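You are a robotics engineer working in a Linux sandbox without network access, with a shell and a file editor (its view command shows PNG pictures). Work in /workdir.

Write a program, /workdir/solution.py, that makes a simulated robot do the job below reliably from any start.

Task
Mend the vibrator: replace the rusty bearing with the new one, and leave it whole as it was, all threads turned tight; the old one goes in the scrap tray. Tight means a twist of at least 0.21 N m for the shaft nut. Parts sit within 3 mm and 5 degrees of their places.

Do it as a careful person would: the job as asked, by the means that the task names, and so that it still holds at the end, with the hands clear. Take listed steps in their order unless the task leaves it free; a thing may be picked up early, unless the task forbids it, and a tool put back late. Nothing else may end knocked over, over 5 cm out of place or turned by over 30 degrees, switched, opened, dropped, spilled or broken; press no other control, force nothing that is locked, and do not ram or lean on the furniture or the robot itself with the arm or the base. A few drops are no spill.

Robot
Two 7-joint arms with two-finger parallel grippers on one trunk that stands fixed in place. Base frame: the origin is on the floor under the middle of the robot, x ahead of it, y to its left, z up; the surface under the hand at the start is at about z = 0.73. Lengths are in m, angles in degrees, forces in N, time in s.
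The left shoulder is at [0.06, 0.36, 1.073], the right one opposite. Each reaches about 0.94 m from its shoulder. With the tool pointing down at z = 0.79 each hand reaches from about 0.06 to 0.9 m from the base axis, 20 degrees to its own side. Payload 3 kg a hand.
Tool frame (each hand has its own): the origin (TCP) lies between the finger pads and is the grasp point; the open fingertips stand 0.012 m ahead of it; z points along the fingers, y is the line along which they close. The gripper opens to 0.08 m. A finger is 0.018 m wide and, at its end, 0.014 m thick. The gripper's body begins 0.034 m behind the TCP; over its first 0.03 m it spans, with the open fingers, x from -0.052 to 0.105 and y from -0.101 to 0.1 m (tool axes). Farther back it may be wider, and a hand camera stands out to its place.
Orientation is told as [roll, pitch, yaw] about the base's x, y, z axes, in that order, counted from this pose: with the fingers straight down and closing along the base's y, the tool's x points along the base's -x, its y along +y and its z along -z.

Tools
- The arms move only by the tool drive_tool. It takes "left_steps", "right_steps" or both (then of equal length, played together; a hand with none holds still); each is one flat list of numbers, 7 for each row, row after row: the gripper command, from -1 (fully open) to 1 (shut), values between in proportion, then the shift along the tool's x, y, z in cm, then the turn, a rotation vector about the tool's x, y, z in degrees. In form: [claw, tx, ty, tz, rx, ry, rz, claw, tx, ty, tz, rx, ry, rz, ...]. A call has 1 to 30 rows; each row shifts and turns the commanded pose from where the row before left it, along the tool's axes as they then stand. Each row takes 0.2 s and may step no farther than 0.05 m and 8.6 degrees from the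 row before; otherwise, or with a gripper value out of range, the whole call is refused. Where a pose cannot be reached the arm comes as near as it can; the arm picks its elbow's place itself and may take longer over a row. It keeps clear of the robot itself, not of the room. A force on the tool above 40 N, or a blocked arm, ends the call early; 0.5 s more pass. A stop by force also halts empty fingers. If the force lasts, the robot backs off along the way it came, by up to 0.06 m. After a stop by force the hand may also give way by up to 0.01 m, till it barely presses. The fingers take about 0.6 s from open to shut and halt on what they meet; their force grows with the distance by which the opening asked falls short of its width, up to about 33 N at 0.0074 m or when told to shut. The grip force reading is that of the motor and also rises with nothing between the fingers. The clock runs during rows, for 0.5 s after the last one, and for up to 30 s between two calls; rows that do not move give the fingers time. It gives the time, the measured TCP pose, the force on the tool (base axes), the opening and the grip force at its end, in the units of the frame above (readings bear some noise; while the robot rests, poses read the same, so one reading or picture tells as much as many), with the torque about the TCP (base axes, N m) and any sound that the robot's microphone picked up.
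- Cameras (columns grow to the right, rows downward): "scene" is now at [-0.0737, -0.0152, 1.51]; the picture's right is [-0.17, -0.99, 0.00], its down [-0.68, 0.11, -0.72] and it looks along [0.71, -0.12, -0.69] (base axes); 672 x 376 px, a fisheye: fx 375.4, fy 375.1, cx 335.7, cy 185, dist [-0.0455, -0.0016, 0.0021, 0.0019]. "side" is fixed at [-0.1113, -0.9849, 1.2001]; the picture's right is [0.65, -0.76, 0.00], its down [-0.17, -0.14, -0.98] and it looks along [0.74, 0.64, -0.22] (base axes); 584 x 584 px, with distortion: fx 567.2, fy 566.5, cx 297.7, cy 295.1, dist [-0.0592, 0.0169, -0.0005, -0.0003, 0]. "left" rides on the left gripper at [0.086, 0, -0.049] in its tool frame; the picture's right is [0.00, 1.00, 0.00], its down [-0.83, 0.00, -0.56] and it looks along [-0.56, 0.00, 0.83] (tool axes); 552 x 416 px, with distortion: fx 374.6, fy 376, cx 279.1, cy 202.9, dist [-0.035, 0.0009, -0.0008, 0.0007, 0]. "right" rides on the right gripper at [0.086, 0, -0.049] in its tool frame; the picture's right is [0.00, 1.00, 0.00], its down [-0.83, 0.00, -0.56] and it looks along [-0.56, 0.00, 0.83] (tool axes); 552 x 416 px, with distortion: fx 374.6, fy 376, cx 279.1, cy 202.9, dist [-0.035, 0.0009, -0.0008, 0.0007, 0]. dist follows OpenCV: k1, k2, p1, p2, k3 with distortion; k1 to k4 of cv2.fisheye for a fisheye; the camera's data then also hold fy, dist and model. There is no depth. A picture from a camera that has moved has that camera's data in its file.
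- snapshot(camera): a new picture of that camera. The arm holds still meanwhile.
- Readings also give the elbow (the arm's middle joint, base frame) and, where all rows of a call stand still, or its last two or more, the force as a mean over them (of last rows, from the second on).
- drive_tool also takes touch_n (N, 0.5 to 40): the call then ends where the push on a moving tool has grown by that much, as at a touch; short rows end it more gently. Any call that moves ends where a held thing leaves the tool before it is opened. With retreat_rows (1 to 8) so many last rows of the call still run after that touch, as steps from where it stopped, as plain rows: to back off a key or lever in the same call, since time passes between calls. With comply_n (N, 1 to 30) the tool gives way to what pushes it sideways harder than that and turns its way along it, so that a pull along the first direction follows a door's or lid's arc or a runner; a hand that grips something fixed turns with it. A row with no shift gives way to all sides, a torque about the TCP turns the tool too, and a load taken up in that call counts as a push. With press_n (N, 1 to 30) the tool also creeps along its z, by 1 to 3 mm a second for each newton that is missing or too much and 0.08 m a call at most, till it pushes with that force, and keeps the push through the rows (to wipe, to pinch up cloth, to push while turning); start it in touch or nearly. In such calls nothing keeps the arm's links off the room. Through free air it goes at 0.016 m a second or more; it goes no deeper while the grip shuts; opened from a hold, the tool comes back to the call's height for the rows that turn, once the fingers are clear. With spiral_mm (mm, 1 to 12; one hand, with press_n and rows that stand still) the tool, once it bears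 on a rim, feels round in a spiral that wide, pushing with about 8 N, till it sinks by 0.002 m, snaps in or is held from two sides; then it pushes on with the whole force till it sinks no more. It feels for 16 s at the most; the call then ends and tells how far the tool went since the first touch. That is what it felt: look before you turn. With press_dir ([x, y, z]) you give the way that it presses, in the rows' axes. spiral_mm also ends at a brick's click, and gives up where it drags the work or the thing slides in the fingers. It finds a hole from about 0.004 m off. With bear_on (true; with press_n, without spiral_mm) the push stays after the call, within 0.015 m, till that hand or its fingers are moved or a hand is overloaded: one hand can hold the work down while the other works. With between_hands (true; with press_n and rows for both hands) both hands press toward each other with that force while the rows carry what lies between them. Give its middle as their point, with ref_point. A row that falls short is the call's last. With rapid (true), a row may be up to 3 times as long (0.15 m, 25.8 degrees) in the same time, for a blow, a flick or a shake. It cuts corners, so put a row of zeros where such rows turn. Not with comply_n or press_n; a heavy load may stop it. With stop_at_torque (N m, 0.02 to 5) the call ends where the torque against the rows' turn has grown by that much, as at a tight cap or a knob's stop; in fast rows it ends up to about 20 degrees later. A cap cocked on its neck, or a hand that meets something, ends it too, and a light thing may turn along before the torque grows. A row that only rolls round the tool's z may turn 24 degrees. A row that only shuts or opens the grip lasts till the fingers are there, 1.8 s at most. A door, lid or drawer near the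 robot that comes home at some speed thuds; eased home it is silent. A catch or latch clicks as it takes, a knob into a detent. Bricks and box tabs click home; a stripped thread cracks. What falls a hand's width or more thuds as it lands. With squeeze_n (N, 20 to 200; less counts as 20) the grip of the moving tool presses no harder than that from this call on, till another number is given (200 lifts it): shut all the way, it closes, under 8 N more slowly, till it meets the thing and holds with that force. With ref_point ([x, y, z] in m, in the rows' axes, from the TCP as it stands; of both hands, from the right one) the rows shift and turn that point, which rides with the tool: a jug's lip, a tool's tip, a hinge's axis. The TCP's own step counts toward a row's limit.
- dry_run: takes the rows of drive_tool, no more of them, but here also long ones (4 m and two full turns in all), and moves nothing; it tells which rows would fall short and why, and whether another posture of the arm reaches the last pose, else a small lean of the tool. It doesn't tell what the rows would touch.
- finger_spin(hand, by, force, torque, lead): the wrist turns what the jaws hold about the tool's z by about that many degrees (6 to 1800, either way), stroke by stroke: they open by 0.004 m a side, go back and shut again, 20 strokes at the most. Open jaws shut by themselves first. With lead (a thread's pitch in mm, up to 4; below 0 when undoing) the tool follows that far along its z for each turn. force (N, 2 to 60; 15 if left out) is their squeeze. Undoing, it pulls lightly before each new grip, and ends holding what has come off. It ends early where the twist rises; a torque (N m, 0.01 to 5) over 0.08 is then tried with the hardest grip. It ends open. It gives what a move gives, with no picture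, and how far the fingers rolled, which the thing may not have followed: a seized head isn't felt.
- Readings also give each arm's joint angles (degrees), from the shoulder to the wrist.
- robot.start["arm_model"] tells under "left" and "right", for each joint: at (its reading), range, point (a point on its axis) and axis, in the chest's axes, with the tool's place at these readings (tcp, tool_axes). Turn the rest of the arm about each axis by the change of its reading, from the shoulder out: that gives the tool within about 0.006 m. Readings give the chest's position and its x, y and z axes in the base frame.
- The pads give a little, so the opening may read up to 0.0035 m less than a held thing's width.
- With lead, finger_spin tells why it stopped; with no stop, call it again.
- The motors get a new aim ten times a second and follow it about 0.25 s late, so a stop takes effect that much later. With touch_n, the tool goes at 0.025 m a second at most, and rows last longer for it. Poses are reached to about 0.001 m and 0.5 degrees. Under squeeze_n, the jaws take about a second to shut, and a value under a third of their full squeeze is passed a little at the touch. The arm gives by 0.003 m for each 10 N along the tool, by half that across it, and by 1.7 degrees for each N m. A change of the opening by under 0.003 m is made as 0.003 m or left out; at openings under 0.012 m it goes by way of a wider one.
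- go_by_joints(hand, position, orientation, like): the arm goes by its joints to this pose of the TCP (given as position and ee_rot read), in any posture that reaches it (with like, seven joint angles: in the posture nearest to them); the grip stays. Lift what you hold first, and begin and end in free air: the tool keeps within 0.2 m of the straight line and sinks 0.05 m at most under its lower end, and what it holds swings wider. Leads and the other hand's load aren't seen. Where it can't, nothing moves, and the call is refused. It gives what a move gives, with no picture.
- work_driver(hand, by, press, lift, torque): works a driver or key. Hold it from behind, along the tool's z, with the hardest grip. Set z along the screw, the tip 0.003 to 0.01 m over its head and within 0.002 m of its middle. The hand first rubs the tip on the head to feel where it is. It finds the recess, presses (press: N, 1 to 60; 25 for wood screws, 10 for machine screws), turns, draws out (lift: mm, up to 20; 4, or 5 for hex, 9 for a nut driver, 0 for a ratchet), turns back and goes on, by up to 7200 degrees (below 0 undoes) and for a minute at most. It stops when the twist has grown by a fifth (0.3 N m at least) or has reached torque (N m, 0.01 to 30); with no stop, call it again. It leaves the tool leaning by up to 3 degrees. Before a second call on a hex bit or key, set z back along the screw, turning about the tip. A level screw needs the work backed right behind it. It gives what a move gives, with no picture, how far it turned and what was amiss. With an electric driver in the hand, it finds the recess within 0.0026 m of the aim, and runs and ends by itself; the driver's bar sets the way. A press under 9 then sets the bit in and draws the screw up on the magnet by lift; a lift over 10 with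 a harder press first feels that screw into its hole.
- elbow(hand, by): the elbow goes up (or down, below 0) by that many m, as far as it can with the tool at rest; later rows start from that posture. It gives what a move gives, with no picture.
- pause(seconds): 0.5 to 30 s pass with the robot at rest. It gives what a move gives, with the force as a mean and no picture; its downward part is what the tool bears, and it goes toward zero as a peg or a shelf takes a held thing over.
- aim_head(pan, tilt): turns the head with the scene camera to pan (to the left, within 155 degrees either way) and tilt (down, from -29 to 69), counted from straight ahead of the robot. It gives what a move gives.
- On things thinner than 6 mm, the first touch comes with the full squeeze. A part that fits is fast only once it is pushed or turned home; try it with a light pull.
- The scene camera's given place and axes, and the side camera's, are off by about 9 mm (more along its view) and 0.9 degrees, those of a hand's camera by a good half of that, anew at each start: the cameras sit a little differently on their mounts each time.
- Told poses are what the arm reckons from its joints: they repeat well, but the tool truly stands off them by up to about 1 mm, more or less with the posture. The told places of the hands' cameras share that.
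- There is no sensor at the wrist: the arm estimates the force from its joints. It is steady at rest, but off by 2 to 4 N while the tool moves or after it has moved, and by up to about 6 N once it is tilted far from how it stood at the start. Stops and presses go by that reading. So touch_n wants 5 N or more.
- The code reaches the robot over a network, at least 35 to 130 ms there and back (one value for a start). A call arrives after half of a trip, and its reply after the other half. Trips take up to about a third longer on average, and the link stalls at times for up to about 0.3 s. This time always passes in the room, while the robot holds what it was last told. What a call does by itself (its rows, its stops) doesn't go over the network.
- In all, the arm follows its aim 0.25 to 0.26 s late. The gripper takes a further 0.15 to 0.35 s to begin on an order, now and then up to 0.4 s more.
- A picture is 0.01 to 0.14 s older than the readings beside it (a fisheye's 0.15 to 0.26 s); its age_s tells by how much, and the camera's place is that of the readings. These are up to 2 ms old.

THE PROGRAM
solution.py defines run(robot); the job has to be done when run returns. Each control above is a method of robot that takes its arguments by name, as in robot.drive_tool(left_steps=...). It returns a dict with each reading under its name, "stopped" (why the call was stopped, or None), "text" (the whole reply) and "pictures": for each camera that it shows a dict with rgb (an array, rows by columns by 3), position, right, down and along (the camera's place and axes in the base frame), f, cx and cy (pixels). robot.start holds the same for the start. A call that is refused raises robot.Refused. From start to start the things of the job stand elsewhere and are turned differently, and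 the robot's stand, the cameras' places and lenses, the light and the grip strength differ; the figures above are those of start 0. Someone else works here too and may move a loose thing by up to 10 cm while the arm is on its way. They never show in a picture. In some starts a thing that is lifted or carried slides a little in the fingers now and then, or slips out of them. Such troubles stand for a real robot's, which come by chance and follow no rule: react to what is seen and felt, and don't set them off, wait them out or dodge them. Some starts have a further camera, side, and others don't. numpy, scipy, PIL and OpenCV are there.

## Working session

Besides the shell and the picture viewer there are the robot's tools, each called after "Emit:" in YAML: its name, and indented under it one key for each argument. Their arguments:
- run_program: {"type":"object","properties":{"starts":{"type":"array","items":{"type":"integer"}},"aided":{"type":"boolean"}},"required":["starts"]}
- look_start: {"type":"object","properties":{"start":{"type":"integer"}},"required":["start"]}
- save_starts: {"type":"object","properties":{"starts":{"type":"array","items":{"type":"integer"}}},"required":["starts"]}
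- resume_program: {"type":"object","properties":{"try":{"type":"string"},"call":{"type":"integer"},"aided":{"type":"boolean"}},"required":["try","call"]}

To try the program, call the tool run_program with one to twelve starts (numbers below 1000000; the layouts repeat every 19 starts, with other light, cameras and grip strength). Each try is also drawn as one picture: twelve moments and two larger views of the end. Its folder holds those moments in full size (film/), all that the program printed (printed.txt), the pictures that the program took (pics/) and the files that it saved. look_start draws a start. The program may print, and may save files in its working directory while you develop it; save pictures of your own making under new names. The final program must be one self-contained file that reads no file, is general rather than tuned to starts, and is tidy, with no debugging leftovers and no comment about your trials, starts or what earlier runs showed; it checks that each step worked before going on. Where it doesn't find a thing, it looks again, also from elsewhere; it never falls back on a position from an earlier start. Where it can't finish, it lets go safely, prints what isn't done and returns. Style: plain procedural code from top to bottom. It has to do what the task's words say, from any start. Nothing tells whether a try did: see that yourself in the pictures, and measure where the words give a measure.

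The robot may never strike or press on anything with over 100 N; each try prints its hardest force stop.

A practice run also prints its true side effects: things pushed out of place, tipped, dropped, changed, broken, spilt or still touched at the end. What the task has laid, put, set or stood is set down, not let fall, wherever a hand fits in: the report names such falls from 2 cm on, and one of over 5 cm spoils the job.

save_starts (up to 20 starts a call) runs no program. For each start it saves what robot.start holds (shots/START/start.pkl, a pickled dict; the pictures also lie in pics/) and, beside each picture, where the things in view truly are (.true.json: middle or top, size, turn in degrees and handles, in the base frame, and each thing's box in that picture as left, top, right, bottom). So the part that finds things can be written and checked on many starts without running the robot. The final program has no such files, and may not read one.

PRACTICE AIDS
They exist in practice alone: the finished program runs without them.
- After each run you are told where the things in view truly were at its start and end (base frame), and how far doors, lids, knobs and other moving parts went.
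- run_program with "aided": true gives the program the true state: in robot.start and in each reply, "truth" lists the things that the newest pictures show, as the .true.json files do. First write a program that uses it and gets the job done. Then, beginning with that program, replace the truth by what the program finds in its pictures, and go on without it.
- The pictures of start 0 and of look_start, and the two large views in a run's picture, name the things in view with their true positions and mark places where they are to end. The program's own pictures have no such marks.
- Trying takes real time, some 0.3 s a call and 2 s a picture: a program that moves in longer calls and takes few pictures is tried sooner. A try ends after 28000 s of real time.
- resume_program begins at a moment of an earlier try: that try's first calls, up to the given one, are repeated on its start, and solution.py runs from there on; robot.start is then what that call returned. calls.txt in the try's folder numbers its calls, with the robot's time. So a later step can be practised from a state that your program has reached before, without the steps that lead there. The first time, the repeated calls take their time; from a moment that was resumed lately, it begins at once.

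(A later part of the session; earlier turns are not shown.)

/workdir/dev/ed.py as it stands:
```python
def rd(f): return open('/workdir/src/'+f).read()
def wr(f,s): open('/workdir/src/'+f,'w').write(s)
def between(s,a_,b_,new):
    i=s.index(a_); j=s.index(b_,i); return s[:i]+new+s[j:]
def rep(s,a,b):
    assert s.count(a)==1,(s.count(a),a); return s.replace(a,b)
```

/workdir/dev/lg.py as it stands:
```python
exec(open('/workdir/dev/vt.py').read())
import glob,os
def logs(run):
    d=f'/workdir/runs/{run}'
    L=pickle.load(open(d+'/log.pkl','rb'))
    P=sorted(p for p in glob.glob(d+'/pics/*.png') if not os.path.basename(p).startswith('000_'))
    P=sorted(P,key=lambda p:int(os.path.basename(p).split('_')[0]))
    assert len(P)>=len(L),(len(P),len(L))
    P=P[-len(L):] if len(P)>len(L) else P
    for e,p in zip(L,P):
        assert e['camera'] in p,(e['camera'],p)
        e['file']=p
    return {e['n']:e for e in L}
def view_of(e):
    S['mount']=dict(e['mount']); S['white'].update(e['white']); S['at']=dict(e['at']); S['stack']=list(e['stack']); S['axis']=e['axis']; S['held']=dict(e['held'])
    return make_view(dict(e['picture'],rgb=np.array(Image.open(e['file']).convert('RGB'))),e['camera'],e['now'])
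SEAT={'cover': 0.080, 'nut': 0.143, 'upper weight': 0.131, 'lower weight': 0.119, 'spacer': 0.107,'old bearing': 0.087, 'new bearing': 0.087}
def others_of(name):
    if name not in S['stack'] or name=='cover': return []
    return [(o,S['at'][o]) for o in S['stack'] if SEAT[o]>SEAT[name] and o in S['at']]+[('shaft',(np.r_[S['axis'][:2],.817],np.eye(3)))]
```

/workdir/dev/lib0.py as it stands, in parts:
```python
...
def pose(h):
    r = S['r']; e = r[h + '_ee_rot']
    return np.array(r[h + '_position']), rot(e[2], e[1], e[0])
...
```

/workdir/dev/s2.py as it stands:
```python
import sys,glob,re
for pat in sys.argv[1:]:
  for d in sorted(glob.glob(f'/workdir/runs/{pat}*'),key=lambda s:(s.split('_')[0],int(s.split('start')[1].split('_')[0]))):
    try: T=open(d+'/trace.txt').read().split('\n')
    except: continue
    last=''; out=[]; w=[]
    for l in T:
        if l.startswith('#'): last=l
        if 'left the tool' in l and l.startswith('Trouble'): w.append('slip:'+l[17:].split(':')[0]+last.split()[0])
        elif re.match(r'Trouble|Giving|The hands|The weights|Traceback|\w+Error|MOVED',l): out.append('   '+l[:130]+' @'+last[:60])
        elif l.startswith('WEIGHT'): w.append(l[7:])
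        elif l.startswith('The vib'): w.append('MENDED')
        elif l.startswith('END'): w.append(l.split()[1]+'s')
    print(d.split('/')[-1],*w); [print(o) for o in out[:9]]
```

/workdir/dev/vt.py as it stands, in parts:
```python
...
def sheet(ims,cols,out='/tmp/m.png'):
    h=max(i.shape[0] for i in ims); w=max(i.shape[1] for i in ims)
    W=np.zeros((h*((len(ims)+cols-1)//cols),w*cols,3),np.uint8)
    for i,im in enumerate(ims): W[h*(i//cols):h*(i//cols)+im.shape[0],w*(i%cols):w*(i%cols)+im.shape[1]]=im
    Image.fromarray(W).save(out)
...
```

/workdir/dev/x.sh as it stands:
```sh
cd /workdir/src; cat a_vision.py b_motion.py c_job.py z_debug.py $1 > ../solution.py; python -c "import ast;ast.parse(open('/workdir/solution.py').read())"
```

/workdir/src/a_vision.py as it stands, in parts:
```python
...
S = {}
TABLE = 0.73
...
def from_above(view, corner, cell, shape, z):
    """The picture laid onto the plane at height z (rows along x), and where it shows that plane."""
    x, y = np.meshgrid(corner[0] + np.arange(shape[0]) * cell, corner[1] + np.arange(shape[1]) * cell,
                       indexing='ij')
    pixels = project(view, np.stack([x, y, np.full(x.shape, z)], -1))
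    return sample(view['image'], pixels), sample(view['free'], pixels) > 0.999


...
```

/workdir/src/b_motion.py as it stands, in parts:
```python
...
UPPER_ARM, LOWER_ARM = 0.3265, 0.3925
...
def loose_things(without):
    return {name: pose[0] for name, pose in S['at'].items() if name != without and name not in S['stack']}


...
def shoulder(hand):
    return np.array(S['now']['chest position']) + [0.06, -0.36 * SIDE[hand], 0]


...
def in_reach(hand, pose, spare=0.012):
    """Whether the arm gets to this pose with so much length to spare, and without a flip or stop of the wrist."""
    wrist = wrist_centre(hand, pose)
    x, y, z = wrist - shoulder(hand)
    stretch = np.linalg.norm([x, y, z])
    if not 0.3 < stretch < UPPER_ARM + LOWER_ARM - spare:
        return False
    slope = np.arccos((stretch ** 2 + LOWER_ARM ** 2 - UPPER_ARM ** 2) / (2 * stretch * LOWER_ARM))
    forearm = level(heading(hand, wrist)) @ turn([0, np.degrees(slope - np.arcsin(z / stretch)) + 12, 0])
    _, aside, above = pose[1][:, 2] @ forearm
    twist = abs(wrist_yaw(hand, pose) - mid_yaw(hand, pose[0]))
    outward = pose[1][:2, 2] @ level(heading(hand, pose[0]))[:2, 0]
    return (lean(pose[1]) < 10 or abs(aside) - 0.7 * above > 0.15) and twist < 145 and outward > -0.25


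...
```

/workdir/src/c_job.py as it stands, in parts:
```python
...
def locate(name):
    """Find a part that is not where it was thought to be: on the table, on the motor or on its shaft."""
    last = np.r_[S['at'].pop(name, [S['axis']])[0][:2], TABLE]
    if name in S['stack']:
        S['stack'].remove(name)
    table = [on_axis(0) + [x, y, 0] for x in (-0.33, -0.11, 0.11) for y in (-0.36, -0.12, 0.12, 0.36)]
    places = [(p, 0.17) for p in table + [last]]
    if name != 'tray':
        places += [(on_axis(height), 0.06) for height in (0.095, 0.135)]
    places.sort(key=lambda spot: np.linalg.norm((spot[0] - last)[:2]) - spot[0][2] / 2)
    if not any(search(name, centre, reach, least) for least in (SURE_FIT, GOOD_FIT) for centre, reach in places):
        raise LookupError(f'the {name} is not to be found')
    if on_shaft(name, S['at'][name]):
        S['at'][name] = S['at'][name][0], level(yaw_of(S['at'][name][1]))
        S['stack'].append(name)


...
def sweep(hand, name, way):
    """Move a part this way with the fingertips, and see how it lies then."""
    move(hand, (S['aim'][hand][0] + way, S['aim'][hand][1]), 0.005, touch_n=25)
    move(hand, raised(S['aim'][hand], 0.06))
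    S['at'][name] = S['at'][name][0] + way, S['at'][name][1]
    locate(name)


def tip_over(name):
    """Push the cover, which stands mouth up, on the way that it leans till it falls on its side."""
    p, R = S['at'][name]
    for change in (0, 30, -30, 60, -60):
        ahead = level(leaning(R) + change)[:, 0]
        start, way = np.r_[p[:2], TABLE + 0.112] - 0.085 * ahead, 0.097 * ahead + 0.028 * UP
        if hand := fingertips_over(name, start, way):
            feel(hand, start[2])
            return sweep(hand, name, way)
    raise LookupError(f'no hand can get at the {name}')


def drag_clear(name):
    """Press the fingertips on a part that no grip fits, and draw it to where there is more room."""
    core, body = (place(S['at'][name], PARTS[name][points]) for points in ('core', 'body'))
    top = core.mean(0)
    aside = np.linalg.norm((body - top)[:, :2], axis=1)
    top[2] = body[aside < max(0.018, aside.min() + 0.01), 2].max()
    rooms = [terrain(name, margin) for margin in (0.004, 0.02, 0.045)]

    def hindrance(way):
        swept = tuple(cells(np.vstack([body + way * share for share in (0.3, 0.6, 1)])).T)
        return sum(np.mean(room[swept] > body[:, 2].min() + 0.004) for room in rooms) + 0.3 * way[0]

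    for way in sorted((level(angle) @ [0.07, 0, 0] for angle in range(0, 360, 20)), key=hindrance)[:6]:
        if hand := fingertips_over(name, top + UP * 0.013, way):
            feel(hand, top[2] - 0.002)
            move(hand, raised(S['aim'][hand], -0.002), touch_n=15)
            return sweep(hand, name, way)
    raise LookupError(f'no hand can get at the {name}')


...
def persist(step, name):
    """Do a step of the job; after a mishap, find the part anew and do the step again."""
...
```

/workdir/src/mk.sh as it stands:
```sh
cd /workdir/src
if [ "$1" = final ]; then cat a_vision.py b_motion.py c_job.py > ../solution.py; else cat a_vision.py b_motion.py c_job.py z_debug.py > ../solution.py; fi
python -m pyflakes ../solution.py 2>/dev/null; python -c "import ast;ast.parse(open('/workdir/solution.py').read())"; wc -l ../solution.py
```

```bash
cd /workdir; cat > /tmp/v4.py <<'EOF'
exec(open('/workdir/dev/lg.py').read())
ims=[]
for run in ['032_start200','032_start202','032_start204','032_start205','032_start207','035_start173']:
    L=logs(run); e=next(e for e in L.values() if e['camera']=='scene'); v=view_of(e)
    im,_=from_above(v,(0.1,-0.9),0.004,(300,450),TABLE); im=np.clip(im*1.3,0,255).astype(np.uint8)
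    for x in np.arange(0.2,1.3,0.2): cv2.line(im,(0,int((x-.1)/.004)),(449,int((x-.1)/.004)),(0,0,255),1)
    for y in np.arange(-.8,.9,0.2): cv2.line(im,(int((y+.9)/.004+.5),0),(int((y+.9)/.004+.5),299),(0,0,255),1)
    ims.append(im[::-1,::-1].copy())
sheet(ims,3)
EOF
python /tmp/v4.py
```

```text
(no output)
```

View /tmp/m.png

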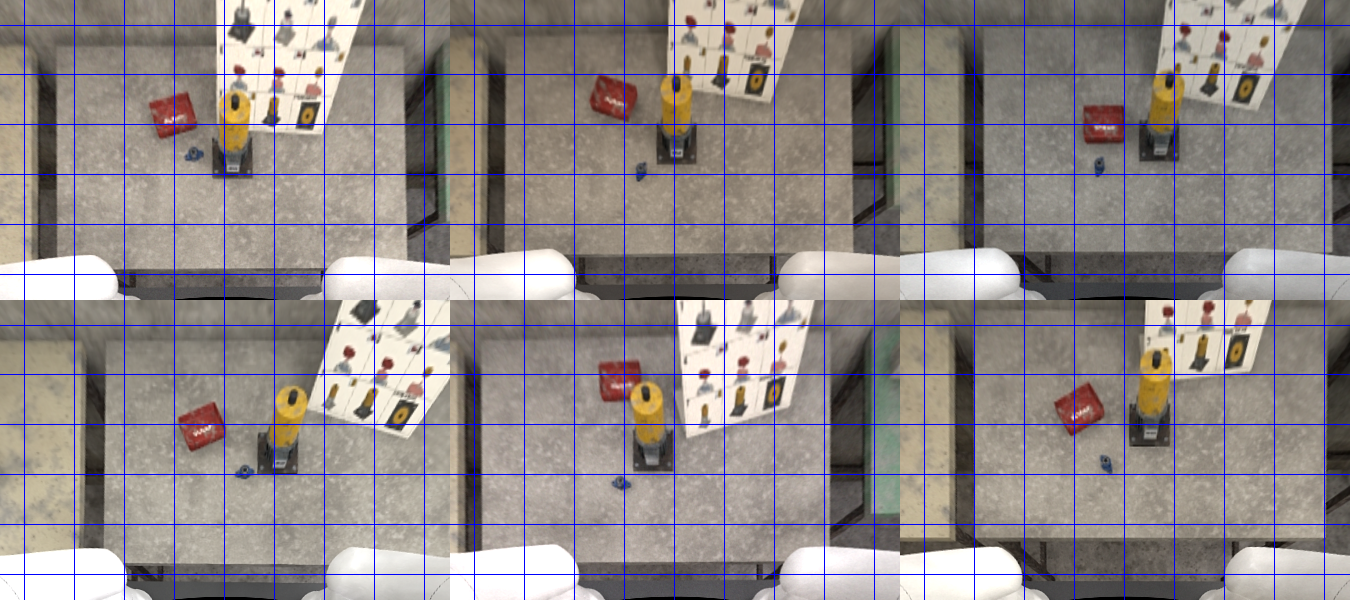

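```bash
cd /workdir; cat > /tmp/e8.py <<'EOF'
exec(open('/workdir/dev/ed.py').read())
s=rd('c_job.py')
s=rep(s,"for y in (-0.36, -0.12, 0.12, 0.36)]","for y in np.linspace(-0.6, 0.6, 6)]")
s=rep(s,'''            return sweep(hand, name, way)
    raise LookupError(f'no hand can get at the {name}')


def restage''','''            return sweep(hand, name, way)
    if 'cover' in loose_things(name) and np.linalg.norm((S['at']['cover'][0] - top)[:2]) < 0.2:
        return persist(restage, 'cover')
    raise LookupError(f'no hand can get at the {name}')


def restage''')
s=rep(s,'''    """Press the fingertips on a part that no grip fits, and draw it to where there is more room."""''','''    """Make room round a part that no grip fits: draw it along under the fingertips, or put the cover aside."""''')
wr('c_job.py',s)
s=rd('b_motion.py')
s=rep(s,'''    """Whether the arm gets to this pose with so much length to spare, and without a flip or stop of the wrist."""''','''    """Whether the arm gets here with so much length to spare, clear of the other arm and of the wrist's limits."""''')
s=rep(s,'''    if not 0.3 < stretch < UPPER_ARM + LOWER_ARM - spare:''','''    from_other_arm = np.linalg.norm((pose[0] - shoulder(hand) * [1, -1, 1])[:2])
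    if not 0.3 < stretch < UPPER_ARM + LOWER_ARM - spare or from_other_arm < 0.27:''')
wr('b_motion.py',s)
EOF
python /tmp/e8.py; grep -B6 -A3 "passed its limit" runs/035_start212/trace.txt | cut -c1-260 | head -40;  grep -B8 -m1 "passed its limit" runs/035_start173/trace.txt | cut -c1-260 | head -40
```

```text
#83 [166] follow<follow<move<feel r n=4 {'touch_n': 12} p [0.6796, -0.05, 0.9151] e [0.2, 0.0, -149.9] F [0.2, 0.4, -2.0] Mz 0.03 o 0.0272 g 37.1 
== set_down ['nut']
#84 [171] follow<follow<travel<set_down r n=25  p [0.4194, -0.2185, 0.7642] e [-0.1, -0.2, -150.0] F [-0.4, 1.2, -1.7] Mz -0.1 o 0.0272 g 36.8 
#85 [171] look<check_hold<check_hold<set_down PIC right
        T shaft nut [0.419, -0.219, 0.756] -172.0 0
      held nut [419.3, -218.6, 748.2] yaw -144.9 tilt 0.6  change [-0.4, -0.1, 0.2] yaw 5.0 tilt 0.4
#86 [174] follow<follow<move<feel r n=18 {'touch_n': 7} p [0.4193, -0.2188, 0.7464] e [-0.1, -0.2, -150.0] F [0.1, -0.2, -0.9] Mz 0.04 o 0.0272 g 36.7 stopped in row 11 (right hand): the force on the tool passed its limit at 40 N (the readings are from after t
Trouble with the nut: stopped in row 11 (right hand): the force on the tool passed its limit at 40 N (the readings are from after the stop).
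== make_safe []
== set_down ['nut']
#87 [176] follow<follow<travel<set_down r n=3  p [0.4197, -0.2196, 0.7639] e [-0.3, 0.6, -150.0] F [-0.1, 0.6, -1.6] Mz -0.05 o 0.0272 g 37.2 
== pick_up ['new bearing', 'right', np.float64(445.2914535924853), 0]
#341 [707] follow<follow<travel<pick_up r n=8  p [0.4166, -0.0709, 0.8126] e [-0.1, 0.1, 85.5] F [-0.3, -0.1, 1.0] Mz 0.31 o 0.0645 g 0.1 
#342 [707] look<pick_up<restage<put_on PIC right
      find new bearing [417.3, -70.6, 729.4] yaw 155.0 tilt 0.0 q 0.78 [0.19, 0.19, 0.17] 
#343 [708] follow<follow<move<settle r n=2  p [0.4175, -0.0705, 0.7819] e [-0.1, 0.1, 85.0] F [-1.1, -0.5, 2.3] Mz 0.15 o 0.0645 g 0.0 
#344 [710] follow<follow<move<feel r n=9 {'touch_n': 8} p [0.4176, -0.0703, 0.7518] e [-0.1, 0.1, 85.0] F [0.0, -0.1, 1.8] Mz 0.28 o 0.0645 g 0.1 
#345 [712] jaws<close_on<pick_up<restage r n=2  p [0.4174, -0.0704, 0.7517] e [-0.1, 0.1, 85.0] F [-0.5, -0.1, 2.5] Mz 0.29 o 0.039 g 44.3 
== set_down ['new bearing']
#346 [714] follow<follow<travel<set_down r n=11  p [0.4178, -0.0722, 0.7711] e [-0.2, 0.1, 81.4] F [0.6, 0.2, 1.2] Mz 0.34 o 0.0386 g 0.0 stopped in row 3 (right hand): the force on the tool passed its limit at 40 N (the readings are from after the stop);  is 
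```

```bash
cd /workdir; sh src/mk.sh; awk 'length>120' src/a_vision.py src/b_motion.py src/c_job.py
```

```text
1693 ../solution.py
```

Emit:
run_program:
  starts: [204,213,214,215,216,217,218,219,220,221,222,223]
  aided: true

```text
start 204: the program ran to its end; ended at 826 s after 435 calls; force stops 1, the hardest at 40 N; side effects: none; picture: runs/036_start204/film.png
truly, at the start (base frame, m): new bearing middle [0.626, 0.087, 0.74], turned -18.0 degrees; weight cover middle [0.73, -0.15, 0.867], turned -90.0 degrees; scrap tray top [0.78, 0.067, 0.734], turned -89.0 degrees
truly, at the end (base frame, m): new bearing middle [0.73, -0.15, 0.827], turned -90.0 degrees; weight cover middle [0.73, -0.15, 0.867], turned -79.0 degrees; rusty bearing middle [0.775, 0.062, 0.744], turned -48.0 degrees; scrap tray top [0.78, 0.067, 0.734], turned -89.0 degrees

start 213: the program ran to its end; ended at 1293 s after 687 calls; force stops 0; side effects: none; picture: runs/036_start213/film.png
truly, at the start (base frame, m): new bearing middle [0.585, 0.317, 0.74], turned 173.0 degrees; weight cover middle [0.68, 0.0, 0.867], turned -90.0 degrees; scrap tray top [0.922, 0.176, 0.734], turned -68.0 degrees
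truly, at the end (base frame, m): new bearing middle [0.68, 0.001, 0.827], turned 90.0 degrees; spacer collar middle [0.68, 0.0, 0.843], turned -83.0 degrees; weight cover middle [0.68, 0.0, 0.867], turned -90.0 degrees; rusty bearing middle [0.905, 0.178, 0.744], turned -109.0 degrees; scrap tray top [0.922, 0.176, 0.734], turned -68.0 degrees

start 214: the program ran to its end; ended at 723 s after 397 calls; force stops 0; side effects: none; picture: runs/036_start214/film.png
truly, at the start (base frame, m): new bearing middle [0.58, -0.027, 0.74], turned 153.0 degrees; weight cover middle [0.68, -0.2, 0.867], turned -90.0 degrees; scrap tray top [0.765, 0.1, 0.734], turned -102.0 degrees
truly, at the end (base frame, m): new bearing middle [0.68, -0.199, 0.827], turned 90.0 degrees; shaft nut middle [0.68, -0.2, 0.881], turned 144.0 degrees; weight cover middle [0.68, -0.2, 0.867], turned -89.0 degrees; rusty bearing middle [0.76, 0.097, 0.744], turned -76.0 degrees; scrap tray top [0.765, 0.1, 0.734], turned -102.0 degrees

start 215: the program ran to its end; ended at 1453 s after 724 calls; force stops 0; side effects: none; picture: runs/036_start215/film.png
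truly, at the start (base frame, m): new bearing middle [0.553, 0.088, 0.74], turned -109.0 degrees; weight cover middle [0.68, -0.1, 0.867], turned -90.0 degrees; scrap tray top [0.917, 0.103, 0.734], turned -51.0 degrees
truly, at the end (base frame, m): new bearing middle [0.68, -0.099, 0.827], turned -90.0 degrees; weight cover middle [0.68, -0.1, 0.867], turned -81.0 degrees; rusty bearing middle [0.889, 0.13, 0.744], turned -102.0 degrees; scrap tray top [0.917, 0.103, 0.734], turned -51.0 degrees

start 216: the program ran to its end; ended at 769 s after 426 calls; force stops 0; side effects: none; picture: runs/036_start216/film.png
truly, at the start (base frame, m): new bearing middle [0.594, -0.046, 0.74], turned 163.0 degrees; weight cover middle [0.78, -0.1, 0.867], turned -90.0 degrees; scrap tray top [0.726, 0.136, 0.734], turned -43.0 degrees; scrap tray middle [0.726, 0.136, 0.745], turned -43.0 degrees
truly, at the end (base frame, m): new bearing middle [0.78, -0.099, 0.827], turned 90.0 degrees; weight cover middle [0.78, -0.1, 0.867], turned -87.0 degrees; rusty bearing middle [0.718, 0.135, 0.744], turned -89.0 degrees; scrap tray top [0.726, 0.136, 0.734], turned -43.0 degrees

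start 217: the program ran to its end; ended at 705 s after 385 calls; force stops 0; side effects: none; picture: runs/036_start217/film.png
truly, at the start (base frame, m): new bearing middle [0.528, 0.04, 0.74], turned 17.0 degrees; weight cover middle [0.68, -0.1, 0.867], turned -90.0 degrees; scrap tray top [0.842, 0.034, 0.734], turned -70.0 degrees
truly, at the end (base frame, m): new bearing middle [0.68, -0.1, 0.827], turned 90.0 degrees; weight cover middle [0.68, -0.1, 0.867], turned -89.0 degrees; rusty bearing middle [0.835, 0.036, 0.744], turned -99.0 degrees; scrap tray top [0.842, 0.034, 0.734], turned -70.0 degrees

start 218: the program ran to its end; ended at 800 s after 425 calls; force stops 0; side effects: none; picture: runs/036_start218/film.png
truly, at the start (base frame, m): new bearing middle [0.472, 0.049, 0.74], turned 107.0 degrees; weight cover middle [0.68, -0.05, 0.867], turned -90.0 degrees; scrap tray top [0.75, 0.217, 0.734], turned -65.0 degrees
truly, at the end (base frame, m): new bearing middle [0.68, -0.049, 0.827], turned 90.0 degrees; weight cover middle [0.68, -0.05, 0.867], turned -90.0 degrees; rusty bearing middle [0.746, 0.211, 0.744], turned -22.0 degrees; scrap tray top [0.75, 0.217, 0.734], turned -65.0 degrees

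start 219: the program ran to its end; ended at 687 s after 362 calls; force stops 0; side effects: none; picture: runs/036_start219/film.png
truly, at the start (base frame, m): new bearing middle [0.689, 0.102, 0.74], turned 103.0 degrees; weight cover middle [0.68, -0.05, 0.867], turned -90.0 degrees; scrap tray top [0.835, 0.18, 0.734], turned -73.0 degrees; leaflet middle [0.881, -0.205, 0.863], turned -93.0 degrees
truly, at the end (base frame, m): new bearing middle [0.68, -0.049, 0.827], turned 90.0 degrees; weight cover middle [0.68, -0.05, 0.867], turned -90.0 degrees; rusty bearing middle [0.825, 0.198, 0.744], turned -38.0 degrees; scrap tray top [0.835, 0.18, 0.734], turned -73.0 degrees

start 220: the program ran to its end; ended at 693 s after 363 calls; force stops 0; side effects: none; picture: runs/036_start220/film.png
truly, at the start (base frame, m): new bearing middle [0.611, 0.043, 0.74], turned 107.0 degrees; weight cover middle [0.68, -0.15, 0.867], turned -90.0 degrees; scrap tray top [0.822, 0.12, 0.734], turned -110.0 degrees
truly, at the end (base frame, m): new bearing middle [0.68, -0.15, 0.827], turned 90.0 degrees; weight cover middle [0.68, -0.15, 0.867], turned -89.0 degrees; rusty bearing middle [0.816, 0.117, 0.744], turned -80.0 degrees; scrap tray top [0.822, 0.12, 0.734], turned -110.0 degrees

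start 221: the program ran to its end; ended at 732 s after 384 calls; force stops 0; side effects: none; picture: runs/036_start221/film.png
truly, at the start (base frame, m): new bearing middle [0.619, 0.14, 0.74], turned -24.0 degrees; weight cover middle [0.73, 0.0, 0.867], turned -90.0 degrees; scrap tray top [0.903, 0.248, 0.734], turned -109.0 degrees
truly, at the end (base frame, m): new bearing middle [0.729, 0.0, 0.827], turned 90.0 degrees; weight cover middle [0.73, 0.0, 0.867], turned -89.0 degrees; rusty bearing middle [0.887, 0.248, 0.744], turned -94.0 degrees; scrap tray top [0.903, 0.248, 0.734], turned -109.0 degrees

start 222: the program ran to its end; ended at 700 s after 371 calls; force stops 0; side effects: none; picture: runs/036_start222/film.png
truly, at the start (base frame, m): new bearing middle [0.526, -0.157, 0.74], turned 171.0 degrees; weight cover middle [0.68, -0.1, 0.867], turned -90.0 degrees; scrap tray top [0.756, 0.135, 0.734], turned 8.0 degrees
truly, at the end (base frame, m): new bearing middle [0.68, -0.099, 0.827], turned 90.0 degrees; spacer collar middle [0.68, -0.099, 0.843], turned -78.0 degrees; weight cover middle [0.68, -0.1, 0.867], turned -90.0 degrees; rusty bearing middle [0.749, 0.139, 0.744], turned -63.0 degrees; scrap tray top [0.756, 0.135, 0.734], turned 8.0 degrees

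start 223: the program ran to its end; ended at 880 s after 440 calls; force stops 0; side effects: none; picture: runs/036_start223/film.png
truly, at the start (base frame, m): new bearing middle [0.626, 0.087, 0.74], turned -18.0 degrees; weight cover middle [0.73, -0.15, 0.867], turned -90.0 degrees; scrap tray top [0.78, 0.068, 0.734], turned -89.0 degrees
truly, at the end (base frame, m): new bearing middle [0.73, -0.15, 0.827], turned -90.0 degrees; weight cover middle [0.73, -0.15, 0.867], turned -89.0 degrees; rusty bearing middle [0.784, 0.097, 0.744], turned -62.0 degrees; scrap tray top [0.78, 0.068, 0.734], turned -89.0 degrees
```

```bash
cd /workdir; python dev/s2.py 036
```

```text
036_start204 slip:cover#29 slip:lower weight#124 slip:old bearing#180 slip:new bearing#242 [3.3 3.8] [-87.0, -87.0] [-4.3 -4. ] [-94.0, -94.0] MENDED 826.2s
   Trouble with the cover: stopped in row 6 (right hand): the force on the tool passed its limit at 40 N (the readings are from after @#410 [767] follow<travel<thread_on<put_on r n=23  p [0.562, 
036_start213 slip:upper weight#104 slip:old bearing#166 slip:new bearing#229 [3.3 3.2] [-87.0, -86.0] [-4.3 -4.7] [-95.0, -94.0] slip:upper weight#512 [-1.5 -1.2] [-91.0, -91.0] MENDED 1293.4s
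036_start214 [3.2 3.3] [-87.0, -86.0] [-1.9 -1.9] [-92.0, -92.0] MENDED 722.8s
   Trouble with the nut: the fingers missed the nut. @#281 [490] jaws<close_on<pick_up<put_on r n=2  p [0.4406, -0
036_start215 slip:old bearing#140 slip:old bearing#306 slip:upper weight#536 [3.4 3.6] [-86.0, -86.0] [-0.8 -0.7] [-91.0, -91.0] slip:cover#699 MENDED 1453.0s
   Trouble with the cover: it is not clear how the cover lies in the fingers. @#678 [1345] look<check_hold<check_hold<thread_on PIC right
036_start216 [1.8 2.8] [-87.0, -88.0] [-3.7 -2.8] [-93.0, -94.0] MENDED 769.1s
   Trouble with the new bearing: the fingers missed the new bearing. @#210 [381] jaws<close_on<pick_up<put_on r n=2  p [0.5202, 0.
036_start217 [3.3 3.7] [-86.0, -86.0] [-3.3 -3.1] [-93.0, -93.0] MENDED 705.0s
036_start218 slip:lower weight#120 slip:old bearing#211 [3.3 3.7] [-86.0, -86.0] [-3.3 -3.2] [-93.0, -93.0] MENDED 800.3s
   Trouble with the lower weight: the fingers missed the lower weight. @#148 [270] jaws<close_on<pick_up<restage l n=2  p [0.5401, -
036_start219 [3.  3.4] [-86.0, -87.0] [-3.5 -3.3] [-93.0, -93.0] MENDED 687.2s
036_start220 [3.4 3.7] [-86.0, -87.0] [-2.4 -2. ] [-92.0, -92.0] MENDED 692.8s
036_start221 [3. 3.] [-87.0, -87.0] [-1.8 -1.7] [-92.0, -92.0] MENDED 732.0s
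036_start222 slip:lower weight#229 [2.9 3.1] [-87.0, -87.0] [-3.5 -3.1] [-93.0, -93.0] MENDED 699.7s
036_start223 slip:nut#83 slip:nut#115 slip:nut#131 slip:spacer#194 slip:new bearing#273 [3.2 3.8] [-86.0, -86.0] [-2.3 -1.7] [-92.0, -92.0] MENDED 879.5s
```

```bash
cd /workdir; grep -B22 -A22 "Trouble with the cover: stopped in row 6 (right hand): the force" runs/036_start204/trace.txt | cut -c1-230; echo =======;  grep -B14 -A12 "Trouble with the cover: it is not" runs/036_start215/trace.txt | cut -c1-200
```

```text
        T half-moon weight [0.719, -0.149, 0.867] -94.0 0
        T shaft nut [0.73, -0.15, 0.881] 141.0 0
      find nut [729.7, -150.0, 872.6] yaw 20.9 tilt 0.0 q 0.59 [0.15] 
#399 [751] look<glance<glance<persist PIC scene
== true_up ['nut']
#400 [753] follow<travel<weights_turned<weights_turned r n=4  p [0.7298, -0.1495, 0.9391] e [0.0, 0.1, 150.1] F [0.4, 0.5, -1.4] Mz 0.12 o 0.0528 g 0.0 
#401 [753] look<weights_turned<weights_turned<true_up PIC right
      find upper weight [728.7, -149.7, 859.4] yaw 175.5 tilt 0.0 q 0.66 [] 
      find lower weight [729.2, -149.7, 848.6] yaw 175.9 tilt 0.0 q 0.59 [] 
WEIGHT [-4.3 -4. ] [-94.0, -94.0]
#402 [753] look<glance<glance<persist PIC scene
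== put_on ['cover']
== pick_up ['cover', 'right', 0, 0]
#403 [758] follow<travel<pick_up<put_on r n=22  p [0.5408, -0.5008, 0.8962] e [0.0, 0.1, 0.3] F [1.4, 0.1, -0.2] Mz -0.06 o 0.0499 g 0.0 
#404 [758] look<pick_up<put_on<persist PIC right
      find cover [540.0, -500.6, 729.5] yaw -0.7 tilt 0.0 q 0.81 [0.2, 0.2, 0.18] 
#405 [760] follow<move<settle<pick_up r n=2  p [0.5409, -0.501, 0.8665] e [0.0, 0.1, -0.6] F [-0.1, -0.4, 0.1] Mz 0.09 o 0.0499 g 0.1 
#406 [760] follow<move<settle<pick_up r n=2  p [0.5397, -0.501, 0.8667] e [0.0, 0.1, -0.6] F [1.0, 0.4, -1.1] Mz 0.04 o 0.0499 g 0.0 
#407 [761] follow<move<settle<pick_up r n=2  p [0.5399, -0.5001, 0.8668] e [0.0, 0.1, -0.6] F [1.0, -0.6, -0.6] Mz 0.1 o 0.0499 g 0.1 
#408 [764] follow<move<feel<<genexpr> r n=9 {'touch_n': 8} p [0.5406, -0.5005, 0.8363] e [0.0, 0.1, -0.6] F [-0.2, 0.2, 1.6] Mz 0.08 o 0.0499 g 0.0 
#409 [765] jaws<close_on<pick_up<put_on r n=2  p [0.5405, -0.5006, 0.8361] e [0.1, 0.1, -0.6] F [0.0, -0.5, 1.8] Mz 0.11 o 0.025 g 43.1 
#410 [767] follow<travel<thread_on<put_on r n=23  p [0.562, -0.4541, 0.855] e [0.0, 0.2, -0.7] F [-2.3, 1.0, 2.2] Mz -0.01 o 0.0164 g 0.0 stopped in row 6 (right hand): the force on the tool passed its limit at 40 N (the readings 
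Trouble with the cover: stopped in row 6 (right hand): the force on the tool passed its limit at 40 N (the readings are from after the stop).
== make_safe []
#411 [768] jaws<let_go<make_safe<persist r n=2  p [0.562, -0.4541, 0.8551] e [0.0, 0.2, -0.7] F [-0.5, -0.2, -0.4] Mz -0.04 o 0.0497 g 0.1 
#412 [772] follow<move<feel<make_safe r n=14 {'touch_n': 20} p [0.562, -0.454, 0.915] e [0.0, 0.2, -0.7] F [-0.1, -0.5, -1.8] Mz 0.02 o 0.0497 g 0.0 
== locate ['cover']
== search ['cover', 0.17, 0.6]
#413 [774] follow<travel<search<<genexpr> r n=7  p [0.4715, -0.4802, 0.9465] e [0.0, -0.1, 16.0] F [0.1, -0.1, -1.2] Mz 0.0 o 0.0497 g 0.1 
#414 [774] look<search<<genexpr><locate PIC right
        T weight cover [0.553, -0.472, 0.786] -79.0 0
#415 [776] follow<travel<search<<genexpr> r n=9  p [0.5163, -0.5358, 0.9473] e [-0.1, -0.1, 61.0] F [-0.5, 0.6, -1.6] Mz -0.05 o 0.0497 g 0.2 
#416 [776] look<search<<genexpr><locate PIC right
#417 [778] follow<travel<search<<genexpr> r n=9  p [0.5873, -0.5438, 0.9472] e [-0.1, 0.3, 106.0] F [-0.2, -0.7, -0.7] Mz -0.02 o 0.0497 g 0.1 
#418 [778] look<search<<genexpr><locate PIC right
      find cover [552.8, -472.2, 729.5] yaw 2.0 tilt 0.1 q 1.04 | [552.2, -472.9, 741.2] yaw -172.5 tilt 2.9 q 0.38 [np.float32(0.38), np.float32(0.32), np.float32(0.26), np.float32(0.24)] 
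#419 [778] look<glance<glance<persist PIC scene
== put_on ['cover']
== pick_up ['cover', 'right', 0, 0]
#420 [795] follow<travel<pick_up<put_on r n=17  p [0.5531, -0.4725, 0.8968] e [0.1, -0.2, 0.2] F [0.5, -0.2, -0.9] Mz -0.02 o 0.0497 g 0.1 
#421 [795] look<pick_up<put_on<persist PIC right
      find cover [552.8, -472.1, 729.5] yaw 1.5 tilt 0.0 q 0.81 [0.2, 0.18, 0.18] 
#422 [796] follow<move<settle<pick_up r n=2  p [0.5526, -0.4724, 0.867] e [0.0, -0.3, 1.6] F [0.8, 0.7, 0.8] Mz -0.17 o 0.0497 g 0.1 
#423 [798] follow<move<feel<<genexpr> r n=9 {'touch_n': 8} p [0.5532, -0.4725, 0.8365] e [0.0, -0.3, 1.6] F [0.3, 0.2, 0.7] Mz 0.05 o 0.0497 g 0.1 
#424 [800] jaws<close_on<pick_up<put_on r n=2  p [0.5531, -0.4723, 0.8365] e [0.0, -0.3, 1.6] F [-0.7, 0.7, 1.3] Mz 0.06 o 0.025 g 42.9 
=======
== put_on ['cover']
== pick_up ['cover', 'right', 0, 0]
#670 [1332] follow<travel<pick_up<put_on r n=22  p [0.5051, -0.462, 0.8953] e [0.2, 0.1, 0.8] F [1.2, -0.4, 1.0] Mz 0.08 o 0.0497 g 0.1 
#671 [1332] look<pick_up<put_on<persist PIC right
      find cover [501.4, -460.1, 729.5] yaw -0.2 tilt 0.0 q 0.78 [0.17, 0.16, 0.08] 
#672 [1334] follow<move<settle<pick_up r n=2  p [0.5054, -0.462, 0.8661] e [0.1, 0.1, 0.3] F [0.3, -0.9, 0.1] Mz 0.13 o 0.0497 g 0.0 
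#673 [1335] follow<move<settle<pick_up r n=2  p [0.5029, -0.4609, 0.8658] e [0.1, 0.0, 0.3] F [0.4, -2.1, 0.4] Mz 0.2 o 0.0497 g 0.0 
#674 [1336] follow<move<settle<pick_up r n=2  p [0.5014, -0.4597, 0.8666] e [0.1, 0.0, 0.3] F [-1.8, -0.2, 2.9] Mz 0.17 o 0.0497 g 0.1 
#675 [1338] follow<move<feel<<genexpr> r n=9 {'touch_n': 8} p [0.5018, -0.4601, 0.836] e [0.1, 0.1, 0.3] F [-1.4, -1.0, 0.2] Mz 0.21 o 0.0497 g 0.0 
#676 [1339] jaws<close_on<pick_up<put_on r n=2  p [0.5016, -0.4602, 0.836] e [0.2, 0.0, 0.3] F [-1.6, -1.3, -0.5] Mz 0.2 o 0.0251 g 40.8 
#677 [1345] follow<travel<thread_on<put_on r n=23  p [0.6751, -0.0984, 1.0076] e [0.3, -0.1, 1.1] F [-0.2, -1.1, -1.2] Mz 0.16 o 0.0242 g 40.7 
#678 [1345] look<check_hold<check_hold<thread_on PIC right
        T weight cover [0.643, -0.102, 0.951] -81.0 30
      held cover [675.1, -98.1, 901.1] yaw 0.6 tilt 0.1 UNCLEAR change [0.0, 0.0, 0.0] yaw 0.0 tilt 0.0
Trouble with the cover: it is not clear how the cover lies in the fingers.
== make_safe []
== set_down ['cover']
#679 [1352] follow<travel<set_down<make_safe r n=23  p [0.5008, -0.4604, 0.8549] e [0.2, 0.0, 0.7] F [-0.6, 0.3, -1.7] Mz 0.09 o 0.0242 g 41.1 
#680 [1352] look<check_hold<check_hold<set_down PIC right
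        T weight cover [0.49, -0.459, 0.792] -81.0 7
      held cover [482.4, -457.5, 735.8] yaw 0.2 tilt 6.6  change [-18.2, 2.8, -12.5] yaw 0.1 tilt 6.6
#681 [1355] follow<travel<set_down<make_safe r n=3  p [0.5068, -0.4628, 0.8705] e [0.2, -6.0, 0.8] F [-0.9, -0.8, -2.7] Mz 0.14 o 0.0242 g 41.9 
#682 [1355] look<check_hold<check_hold<set_down PIC right
        T weight cover [0.502, -0.461, 0.807] -80.0 2
      held cover [500.9, -459.8, 750.1] yaw 0.3 tilt 1.6  change [0.0, 0.0, -0.0] yaw -0.1 tilt 0.0
#683 [1358] follow<move<feel<lower_onto r n=17 {'touch_n': 7} p [0.5071, -0.4631, 0.8513] e [0.2, -6.0, 0.8] F [-1.5, 1.1, -2.1] Mz 0.13 o 0.0242 g 41.0 TOUCH row 12
#684 [1359] jaws<let_go<lower_onto<set_down r n=2  p [0.5071, -0.4631, 0.8514] e [0.2, -6.0, 0.8] F [-1.4, 0.1, -0.4] Mz 0.12 o 0.0492 g 0.0 
```

Emit:
run_program:
  starts: [224,225,226,227,228,229,230,231,232,233,234,235]
  aided: true

```text
start 224: the program ran to its end; ended at 740 s after 398 calls; force stops 0; side effects: none; picture: runs/037_start224/film.png
truly, at the start (base frame, m): new bearing middle [0.602, -0.069, 0.74], turned 98.0 degrees; weight cover middle [0.68, -0.2, 0.867], turned -90.0 degrees; scrap tray top [0.772, 0.102, 0.734], turned -66.0 degrees
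truly, at the end (base frame, m): new bearing middle [0.681, -0.2, 0.827], turned 90.0 degrees; weight cover middle [0.68, -0.2, 0.867], turned -89.0 degrees; rusty bearing middle [0.771, 0.093, 0.744], turned -110.0 degrees; scrap tray top [0.772, 0.102, 0.734], turned -66.0 degrees

start 225: the program ran to its end; ended at 730 s after 402 calls; force stops 2, the hardest at 40 N; side effects: none; picture: runs/037_start225/film.png
truly, at the start (base frame, m): new bearing middle [0.463, 0.017, 0.74], turned -23.0 degrees; weight cover middle [0.68, -0.1, 0.867], turned -90.0 degrees; scrap tray top [0.801, 0.123, 0.734], turned 85.0 degrees
truly, at the end (base frame, m): new bearing middle [0.68, -0.1, 0.827], turned -90.0 degrees; weight cover middle [0.68, -0.1, 0.867], turned -90.0 degrees; rusty bearing middle [0.795, 0.116, 0.744], turned -48.0 degrees; scrap tray top [0.801, 0.123, 0.734], turned 85.0 degrees

start 226: the program ran to its end; ended at 671 s after 362 calls; force stops 0; side effects: none; picture: runs/037_start226/film.png
truly, at the start (base frame, m): new bearing middle [0.549, 0.228, 0.74], turned 84.0 degrees; weight cover middle [0.68, 0.1, 0.867], turned -90.0 degrees; scrap tray top [0.94, 0.226, 0.734], turned -87.0 degrees; leaflet middle [0.879, -0.207, 0.863], turned -74.0 degrees
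truly, at the end (base frame, m): new bearing middle [0.68, 0.1, 0.827], turned 90.0 degrees; weight cover middle [0.68, 0.1, 0.867], turned -92.0 degrees; rusty bearing middle [0.915, 0.232, 0.744], turned -80.0 degrees; scrap tray top [0.94, 0.226, 0.734], turned -87.0 degrees

start 227: the program ran to its end; ended at 824 s after 463 calls; force stops 0; side effects: none; picture: runs/037_start227/film.png
truly, at the start (base frame, m): new bearing middle [0.55, 0.001, 0.74], turned 73.0 degrees; weight cover middle [0.68, -0.05, 0.867], turned -90.0 degrees; scrap tray top [0.753, 0.132, 0.734], turned -23.0 degrees
truly, at the end (base frame, m): new bearing middle [0.68, -0.05, 0.827], turned 89.0 degrees; weight cover middle [0.68, -0.05, 0.867], turned -89.0 degrees; rusty bearing middle [0.725, 0.138, 0.744], turned -63.0 degrees; scrap tray top [0.753, 0.132, 0.734], turned -23.0 degrees

start 228: the program ran to its end; ended at 752 s after 376 calls; force stops 0; side effects: none; picture: runs/037_start228/film.png
truly, at the start (base frame, m): new bearing middle [0.436, -0.072, 0.74], turned -19.0 degrees; weight cover middle [0.73, -0.15, 0.867], turned -90.0 degrees; scrap tray top [0.778, 0.143, 0.734], turned -102.0 degrees
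truly, at the end (base frame, m): new bearing middle [0.729, -0.15, 0.827], turned -90.0 degrees; half-moon weight middle [0.719, -0.149, 0.855], turned -92.0 degrees; weight cover middle [0.73, -0.15, 0.867], turned -89.0 degrees; rusty bearing middle [0.774, 0.15, 0.744], turned -52.0 degrees; scrap tray top [0.778, 0.143, 0.734], turned -102.0 degrees

start 229: the program ran to its end; ended at 708 s after 378 calls; force stops 0; side effects: none; picture: runs/037_start229/film.png
truly, at the start (base frame, m): new bearing middle [0.78, 0.12, 0.74], turned 162.0 degrees; weight cover middle [0.73, 0.0, 0.867], turned -90.0 degrees; scrap tray top [0.753, 0.284, 0.734], turned -86.0 degrees; scrap tray middle [0.753, 0.284, 0.745], turned -86.0 degrees
truly, at the end (base frame, m): new bearing middle [0.73, 0.0, 0.827], turned -90.0 degrees; half-moon weight middle [0.719, 0.0, 0.855], turned -92.0 degrees; half-moon weight middle [0.719, 0.0, 0.867], turned -92.0 degrees; weight cover middle [0.73, 0.0, 0.867], turned -90.0 degrees; rusty bearing middle [0.757, 0.278, 0.744], turned -36.0 degrees; scrap tray top [0.753, 0.284, 0.734], turned -86.0 degrees

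start 230: the program ran to its end; ended at 1020 s after 565 calls; force stops 0; side effects: none; picture: runs/037_start230/film.png
truly, at the start (base frame, m): new bearing middle [0.627, 0.071, 0.74], turned 32.0 degrees; weight cover middle [0.78, -0.1, 0.867], turned -90.0 degrees; scrap tray top [0.827, 0.173, 0.734], turned -60.0 degrees
truly, at the end (base frame, m): new bearing middle [0.78, -0.101, 0.827], turned 90.0 degrees; weight cover middle [0.78, -0.1, 0.867], turned -93.0 degrees; rusty bearing middle [0.823, 0.191, 0.744], turned -104.0 degrees; scrap tray top [0.827, 0.173, 0.734], turned -60.0 degrees

start 231: the program ran to its end; ended at 753 s after 394 calls; force stops 0; side effects: none; picture: runs/037_start231/film.png
truly, at the start (base frame, m): new bearing middle [0.567, 0.204, 0.74], turned -171.0 degrees; weight cover middle [0.68, -0.05, 0.867], turned -90.0 degrees; scrap tray top [0.725, 0.236, 0.734], turned -51.0 degrees
truly, at the end (base frame, m): new bearing middle [0.68, -0.05, 0.827], turned -90.0 degrees; weight cover middle [0.68, -0.05, 0.867], turned -89.0 degrees; rusty bearing middle [0.725, 0.227, 0.744], turned -111.0 degrees; scrap tray top [0.725, 0.236, 0.734], turned -51.0 degrees

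start 232: the program ran to its end; ended at 701 s after 379 calls; force stops 0; side effects: none; picture: runs/037_start232/film.png
truly, at the start (base frame, m): new bearing middle [0.586, 0.316, 0.74], turned 173.0 degrees; weight cover middle [0.68, 0.0, 0.867], turned -90.0 degrees; scrap tray top [0.922, 0.176, 0.734], turned -68.0 degrees; leaflet middle [0.886, -0.171, 0.863], turned -100.0 degrees
truly, at the end (base frame, m): new bearing middle [0.68, 0.0, 0.827], turned 90.0 degrees; spacer collar middle [0.68, 0.0, 0.843], turned -78.0 degrees; half-moon weight middle [0.669, 0.001, 0.855], turned -93.0 degrees; weight cover middle [0.68, 0.0, 0.867], turned -90.0 degrees; rusty bearing middle [0.904, 0.184, 0.744], turned -109.0 degrees; scrap tray top [0.922, 0.176, 0.734], turned -68.0 degrees

start 233: the program ran to its end; ended at 747 s after 388 calls; force stops 0; side effects: none; picture: runs/037_start233/film.png
truly, at the start (base frame, m): new bearing middle [0.58, -0.027, 0.74], turned 153.0 degrees; weight cover middle [0.68, -0.2, 0.867], turned -90.0 degrees; scrap tray top [0.765, 0.1, 0.734], turned -102.0 degrees
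truly, at the end (base frame, m): new bearing middle [0.68, -0.2, 0.827], turned 90.0 degrees; weight cover middle [0.68, -0.2, 0.867], turned -89.0 degrees; rusty bearing middle [0.769, 0.095, 0.744], turned -60.0 degrees; scrap tray top [0.765, 0.1, 0.734], turned -102.0 degrees

start 234: the program ran to its end; ended at 1002 s after 585 calls; force stops 0; side effects: none; picture: runs/037_start234/film.png
truly, at the start (base frame, m): new bearing middle [0.553, 0.088, 0.74], turned -109.0 degrees; weight cover middle [0.68, -0.1, 0.867], turned -90.0 degrees; scrap tray top [0.917, 0.103, 0.734], turned -51.0 degrees
truly, at the end (base frame, m): new bearing middle [0.679, -0.1, 0.827], turned -90.0 degrees; weight cover middle [0.68, -0.1, 0.867], turned -90.0 degrees; rusty bearing middle [0.889, 0.116, 0.744], turned -94.0 degrees; scrap tray top [0.917, 0.103, 0.734], turned -51.0 degrees

start 235: the program ran to its end; ended at 794 s after 404 calls; force stops 0; side effects: none; picture: runs/037_start235/film.png
truly, at the start (base frame, m): new bearing middle [0.594, -0.046, 0.74], turned 163.0 degrees; weight cover middle [0.78, -0.1, 0.867], turned -90.0 degrees; scrap tray top [0.726, 0.136, 0.734], turned -43.0 degrees; scrap tray middle [0.726, 0.136, 0.745], turned -43.0 degrees
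truly, at the end (base frame, m): new bearing middle [0.78, -0.1, 0.827], turned 90.0 degrees; weight cover middle [0.78, -0.1, 0.867], turned -89.0 degrees; rusty bearing middle [0.727, 0.129, 0.744], turned -104.0 degrees; scrap tray top [0.726, 0.136, 0.734], turned -43.0 degrees
```

```bash
cd /workdir; python dev/s2.py 037
```

```text
037_start224 [3.1 4.2] [-86.0, -86.0] [-2.1 -1.3] [-91.0, -92.0] MENDED 739.9s
   Trouble with the old bearing: the fingers missed the old bearing. @#186 [336] jaws<close_on<pick_up<scrap l n=2  p [0.4785, -0.
037_start225 [3.4 3.7] [-86.0, -86.0] [-4.1 -3.9] [-94.0, -94.0] MENDED 729.7s
   Trouble with the nut: stopped in row 11 (right hand): the force on the tool passed its limit at 40 N (the readings are from after  @#91 [174] follow<move<feel<lower_onto r n=17 {'touch_n': 7} 
   Trouble with the nut: stopped in row 12 (right hand): the force on the tool passed its limit at 40 N (the readings are from after  @#94 [178] follow<move<feel<lower_onto r n=18 {'touch_n': 7} 
037_start226 [4.3 4.6] [-86.0, -86.0] [-0.6 -0.3] [-91.0, -91.0] MENDED 670.8s
037_start227 [3.3 3.7] [-86.0, -86.0] [-3.3 -3. ] [-93.0, -93.0] MENDED 823.6s
037_start228 [4.1 4.1] [-86.0, -86.0] [-1.6 -1.7] [-92.0, -91.0] MENDED 751.6s
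   Trouble with the spacer: the fingers missed the spacer. @#212 [405] jaws<close_on<pick_up<put_on r n=2  p [0.5594, 0.
037_start229 [3.2 3.5] [-86.0, -87.0] [-1.9 -1.8] [-92.0, -92.0] MENDED 708.2s
037_start230 slip:spacer#215 [3.5 3.6] [-86.0, -86.0] [-2.9 -3. ] [-93.0, -93.0] MENDED 1020.2s
037_start231 [3.1 3.1] [-87.0, -87.0] [-3.  -3.1] [-93.0, -93.0] MENDED 753.4s
   Trouble with the lower weight: the fingers missed the lower weight. @#232 [440] jaws<close_on<pick_up<put_on r n=2  p [0.4493, -0
037_start232 [3.6 3.9] [-86.0, -86.0] [-2.6 -2.5] [-93.0, -93.0] MENDED 701.5s
037_start233 [3.3 3.5] [-87.0, -86.0] [-2.9 -3.1] [-93.0, -93.0] MENDED 746.7s
037_start234 slip:nut#82 slip:lower weight#253 [3.5 5.2] [-85.0, -86.0] [0.8 2.4] [-88.0, -89.0] MENDED 1001.5s
037_start235 [3.5 3.8] [-86.0, -86.0] [-1.6 -1.6] [-92.0, -91.0] MENDED 794.4s
   Trouble with the spacer: the fingers missed the spacer. @#227 [424] jaws<close_on<pick_up<put_on r n=2  p [0.4813, -0
```

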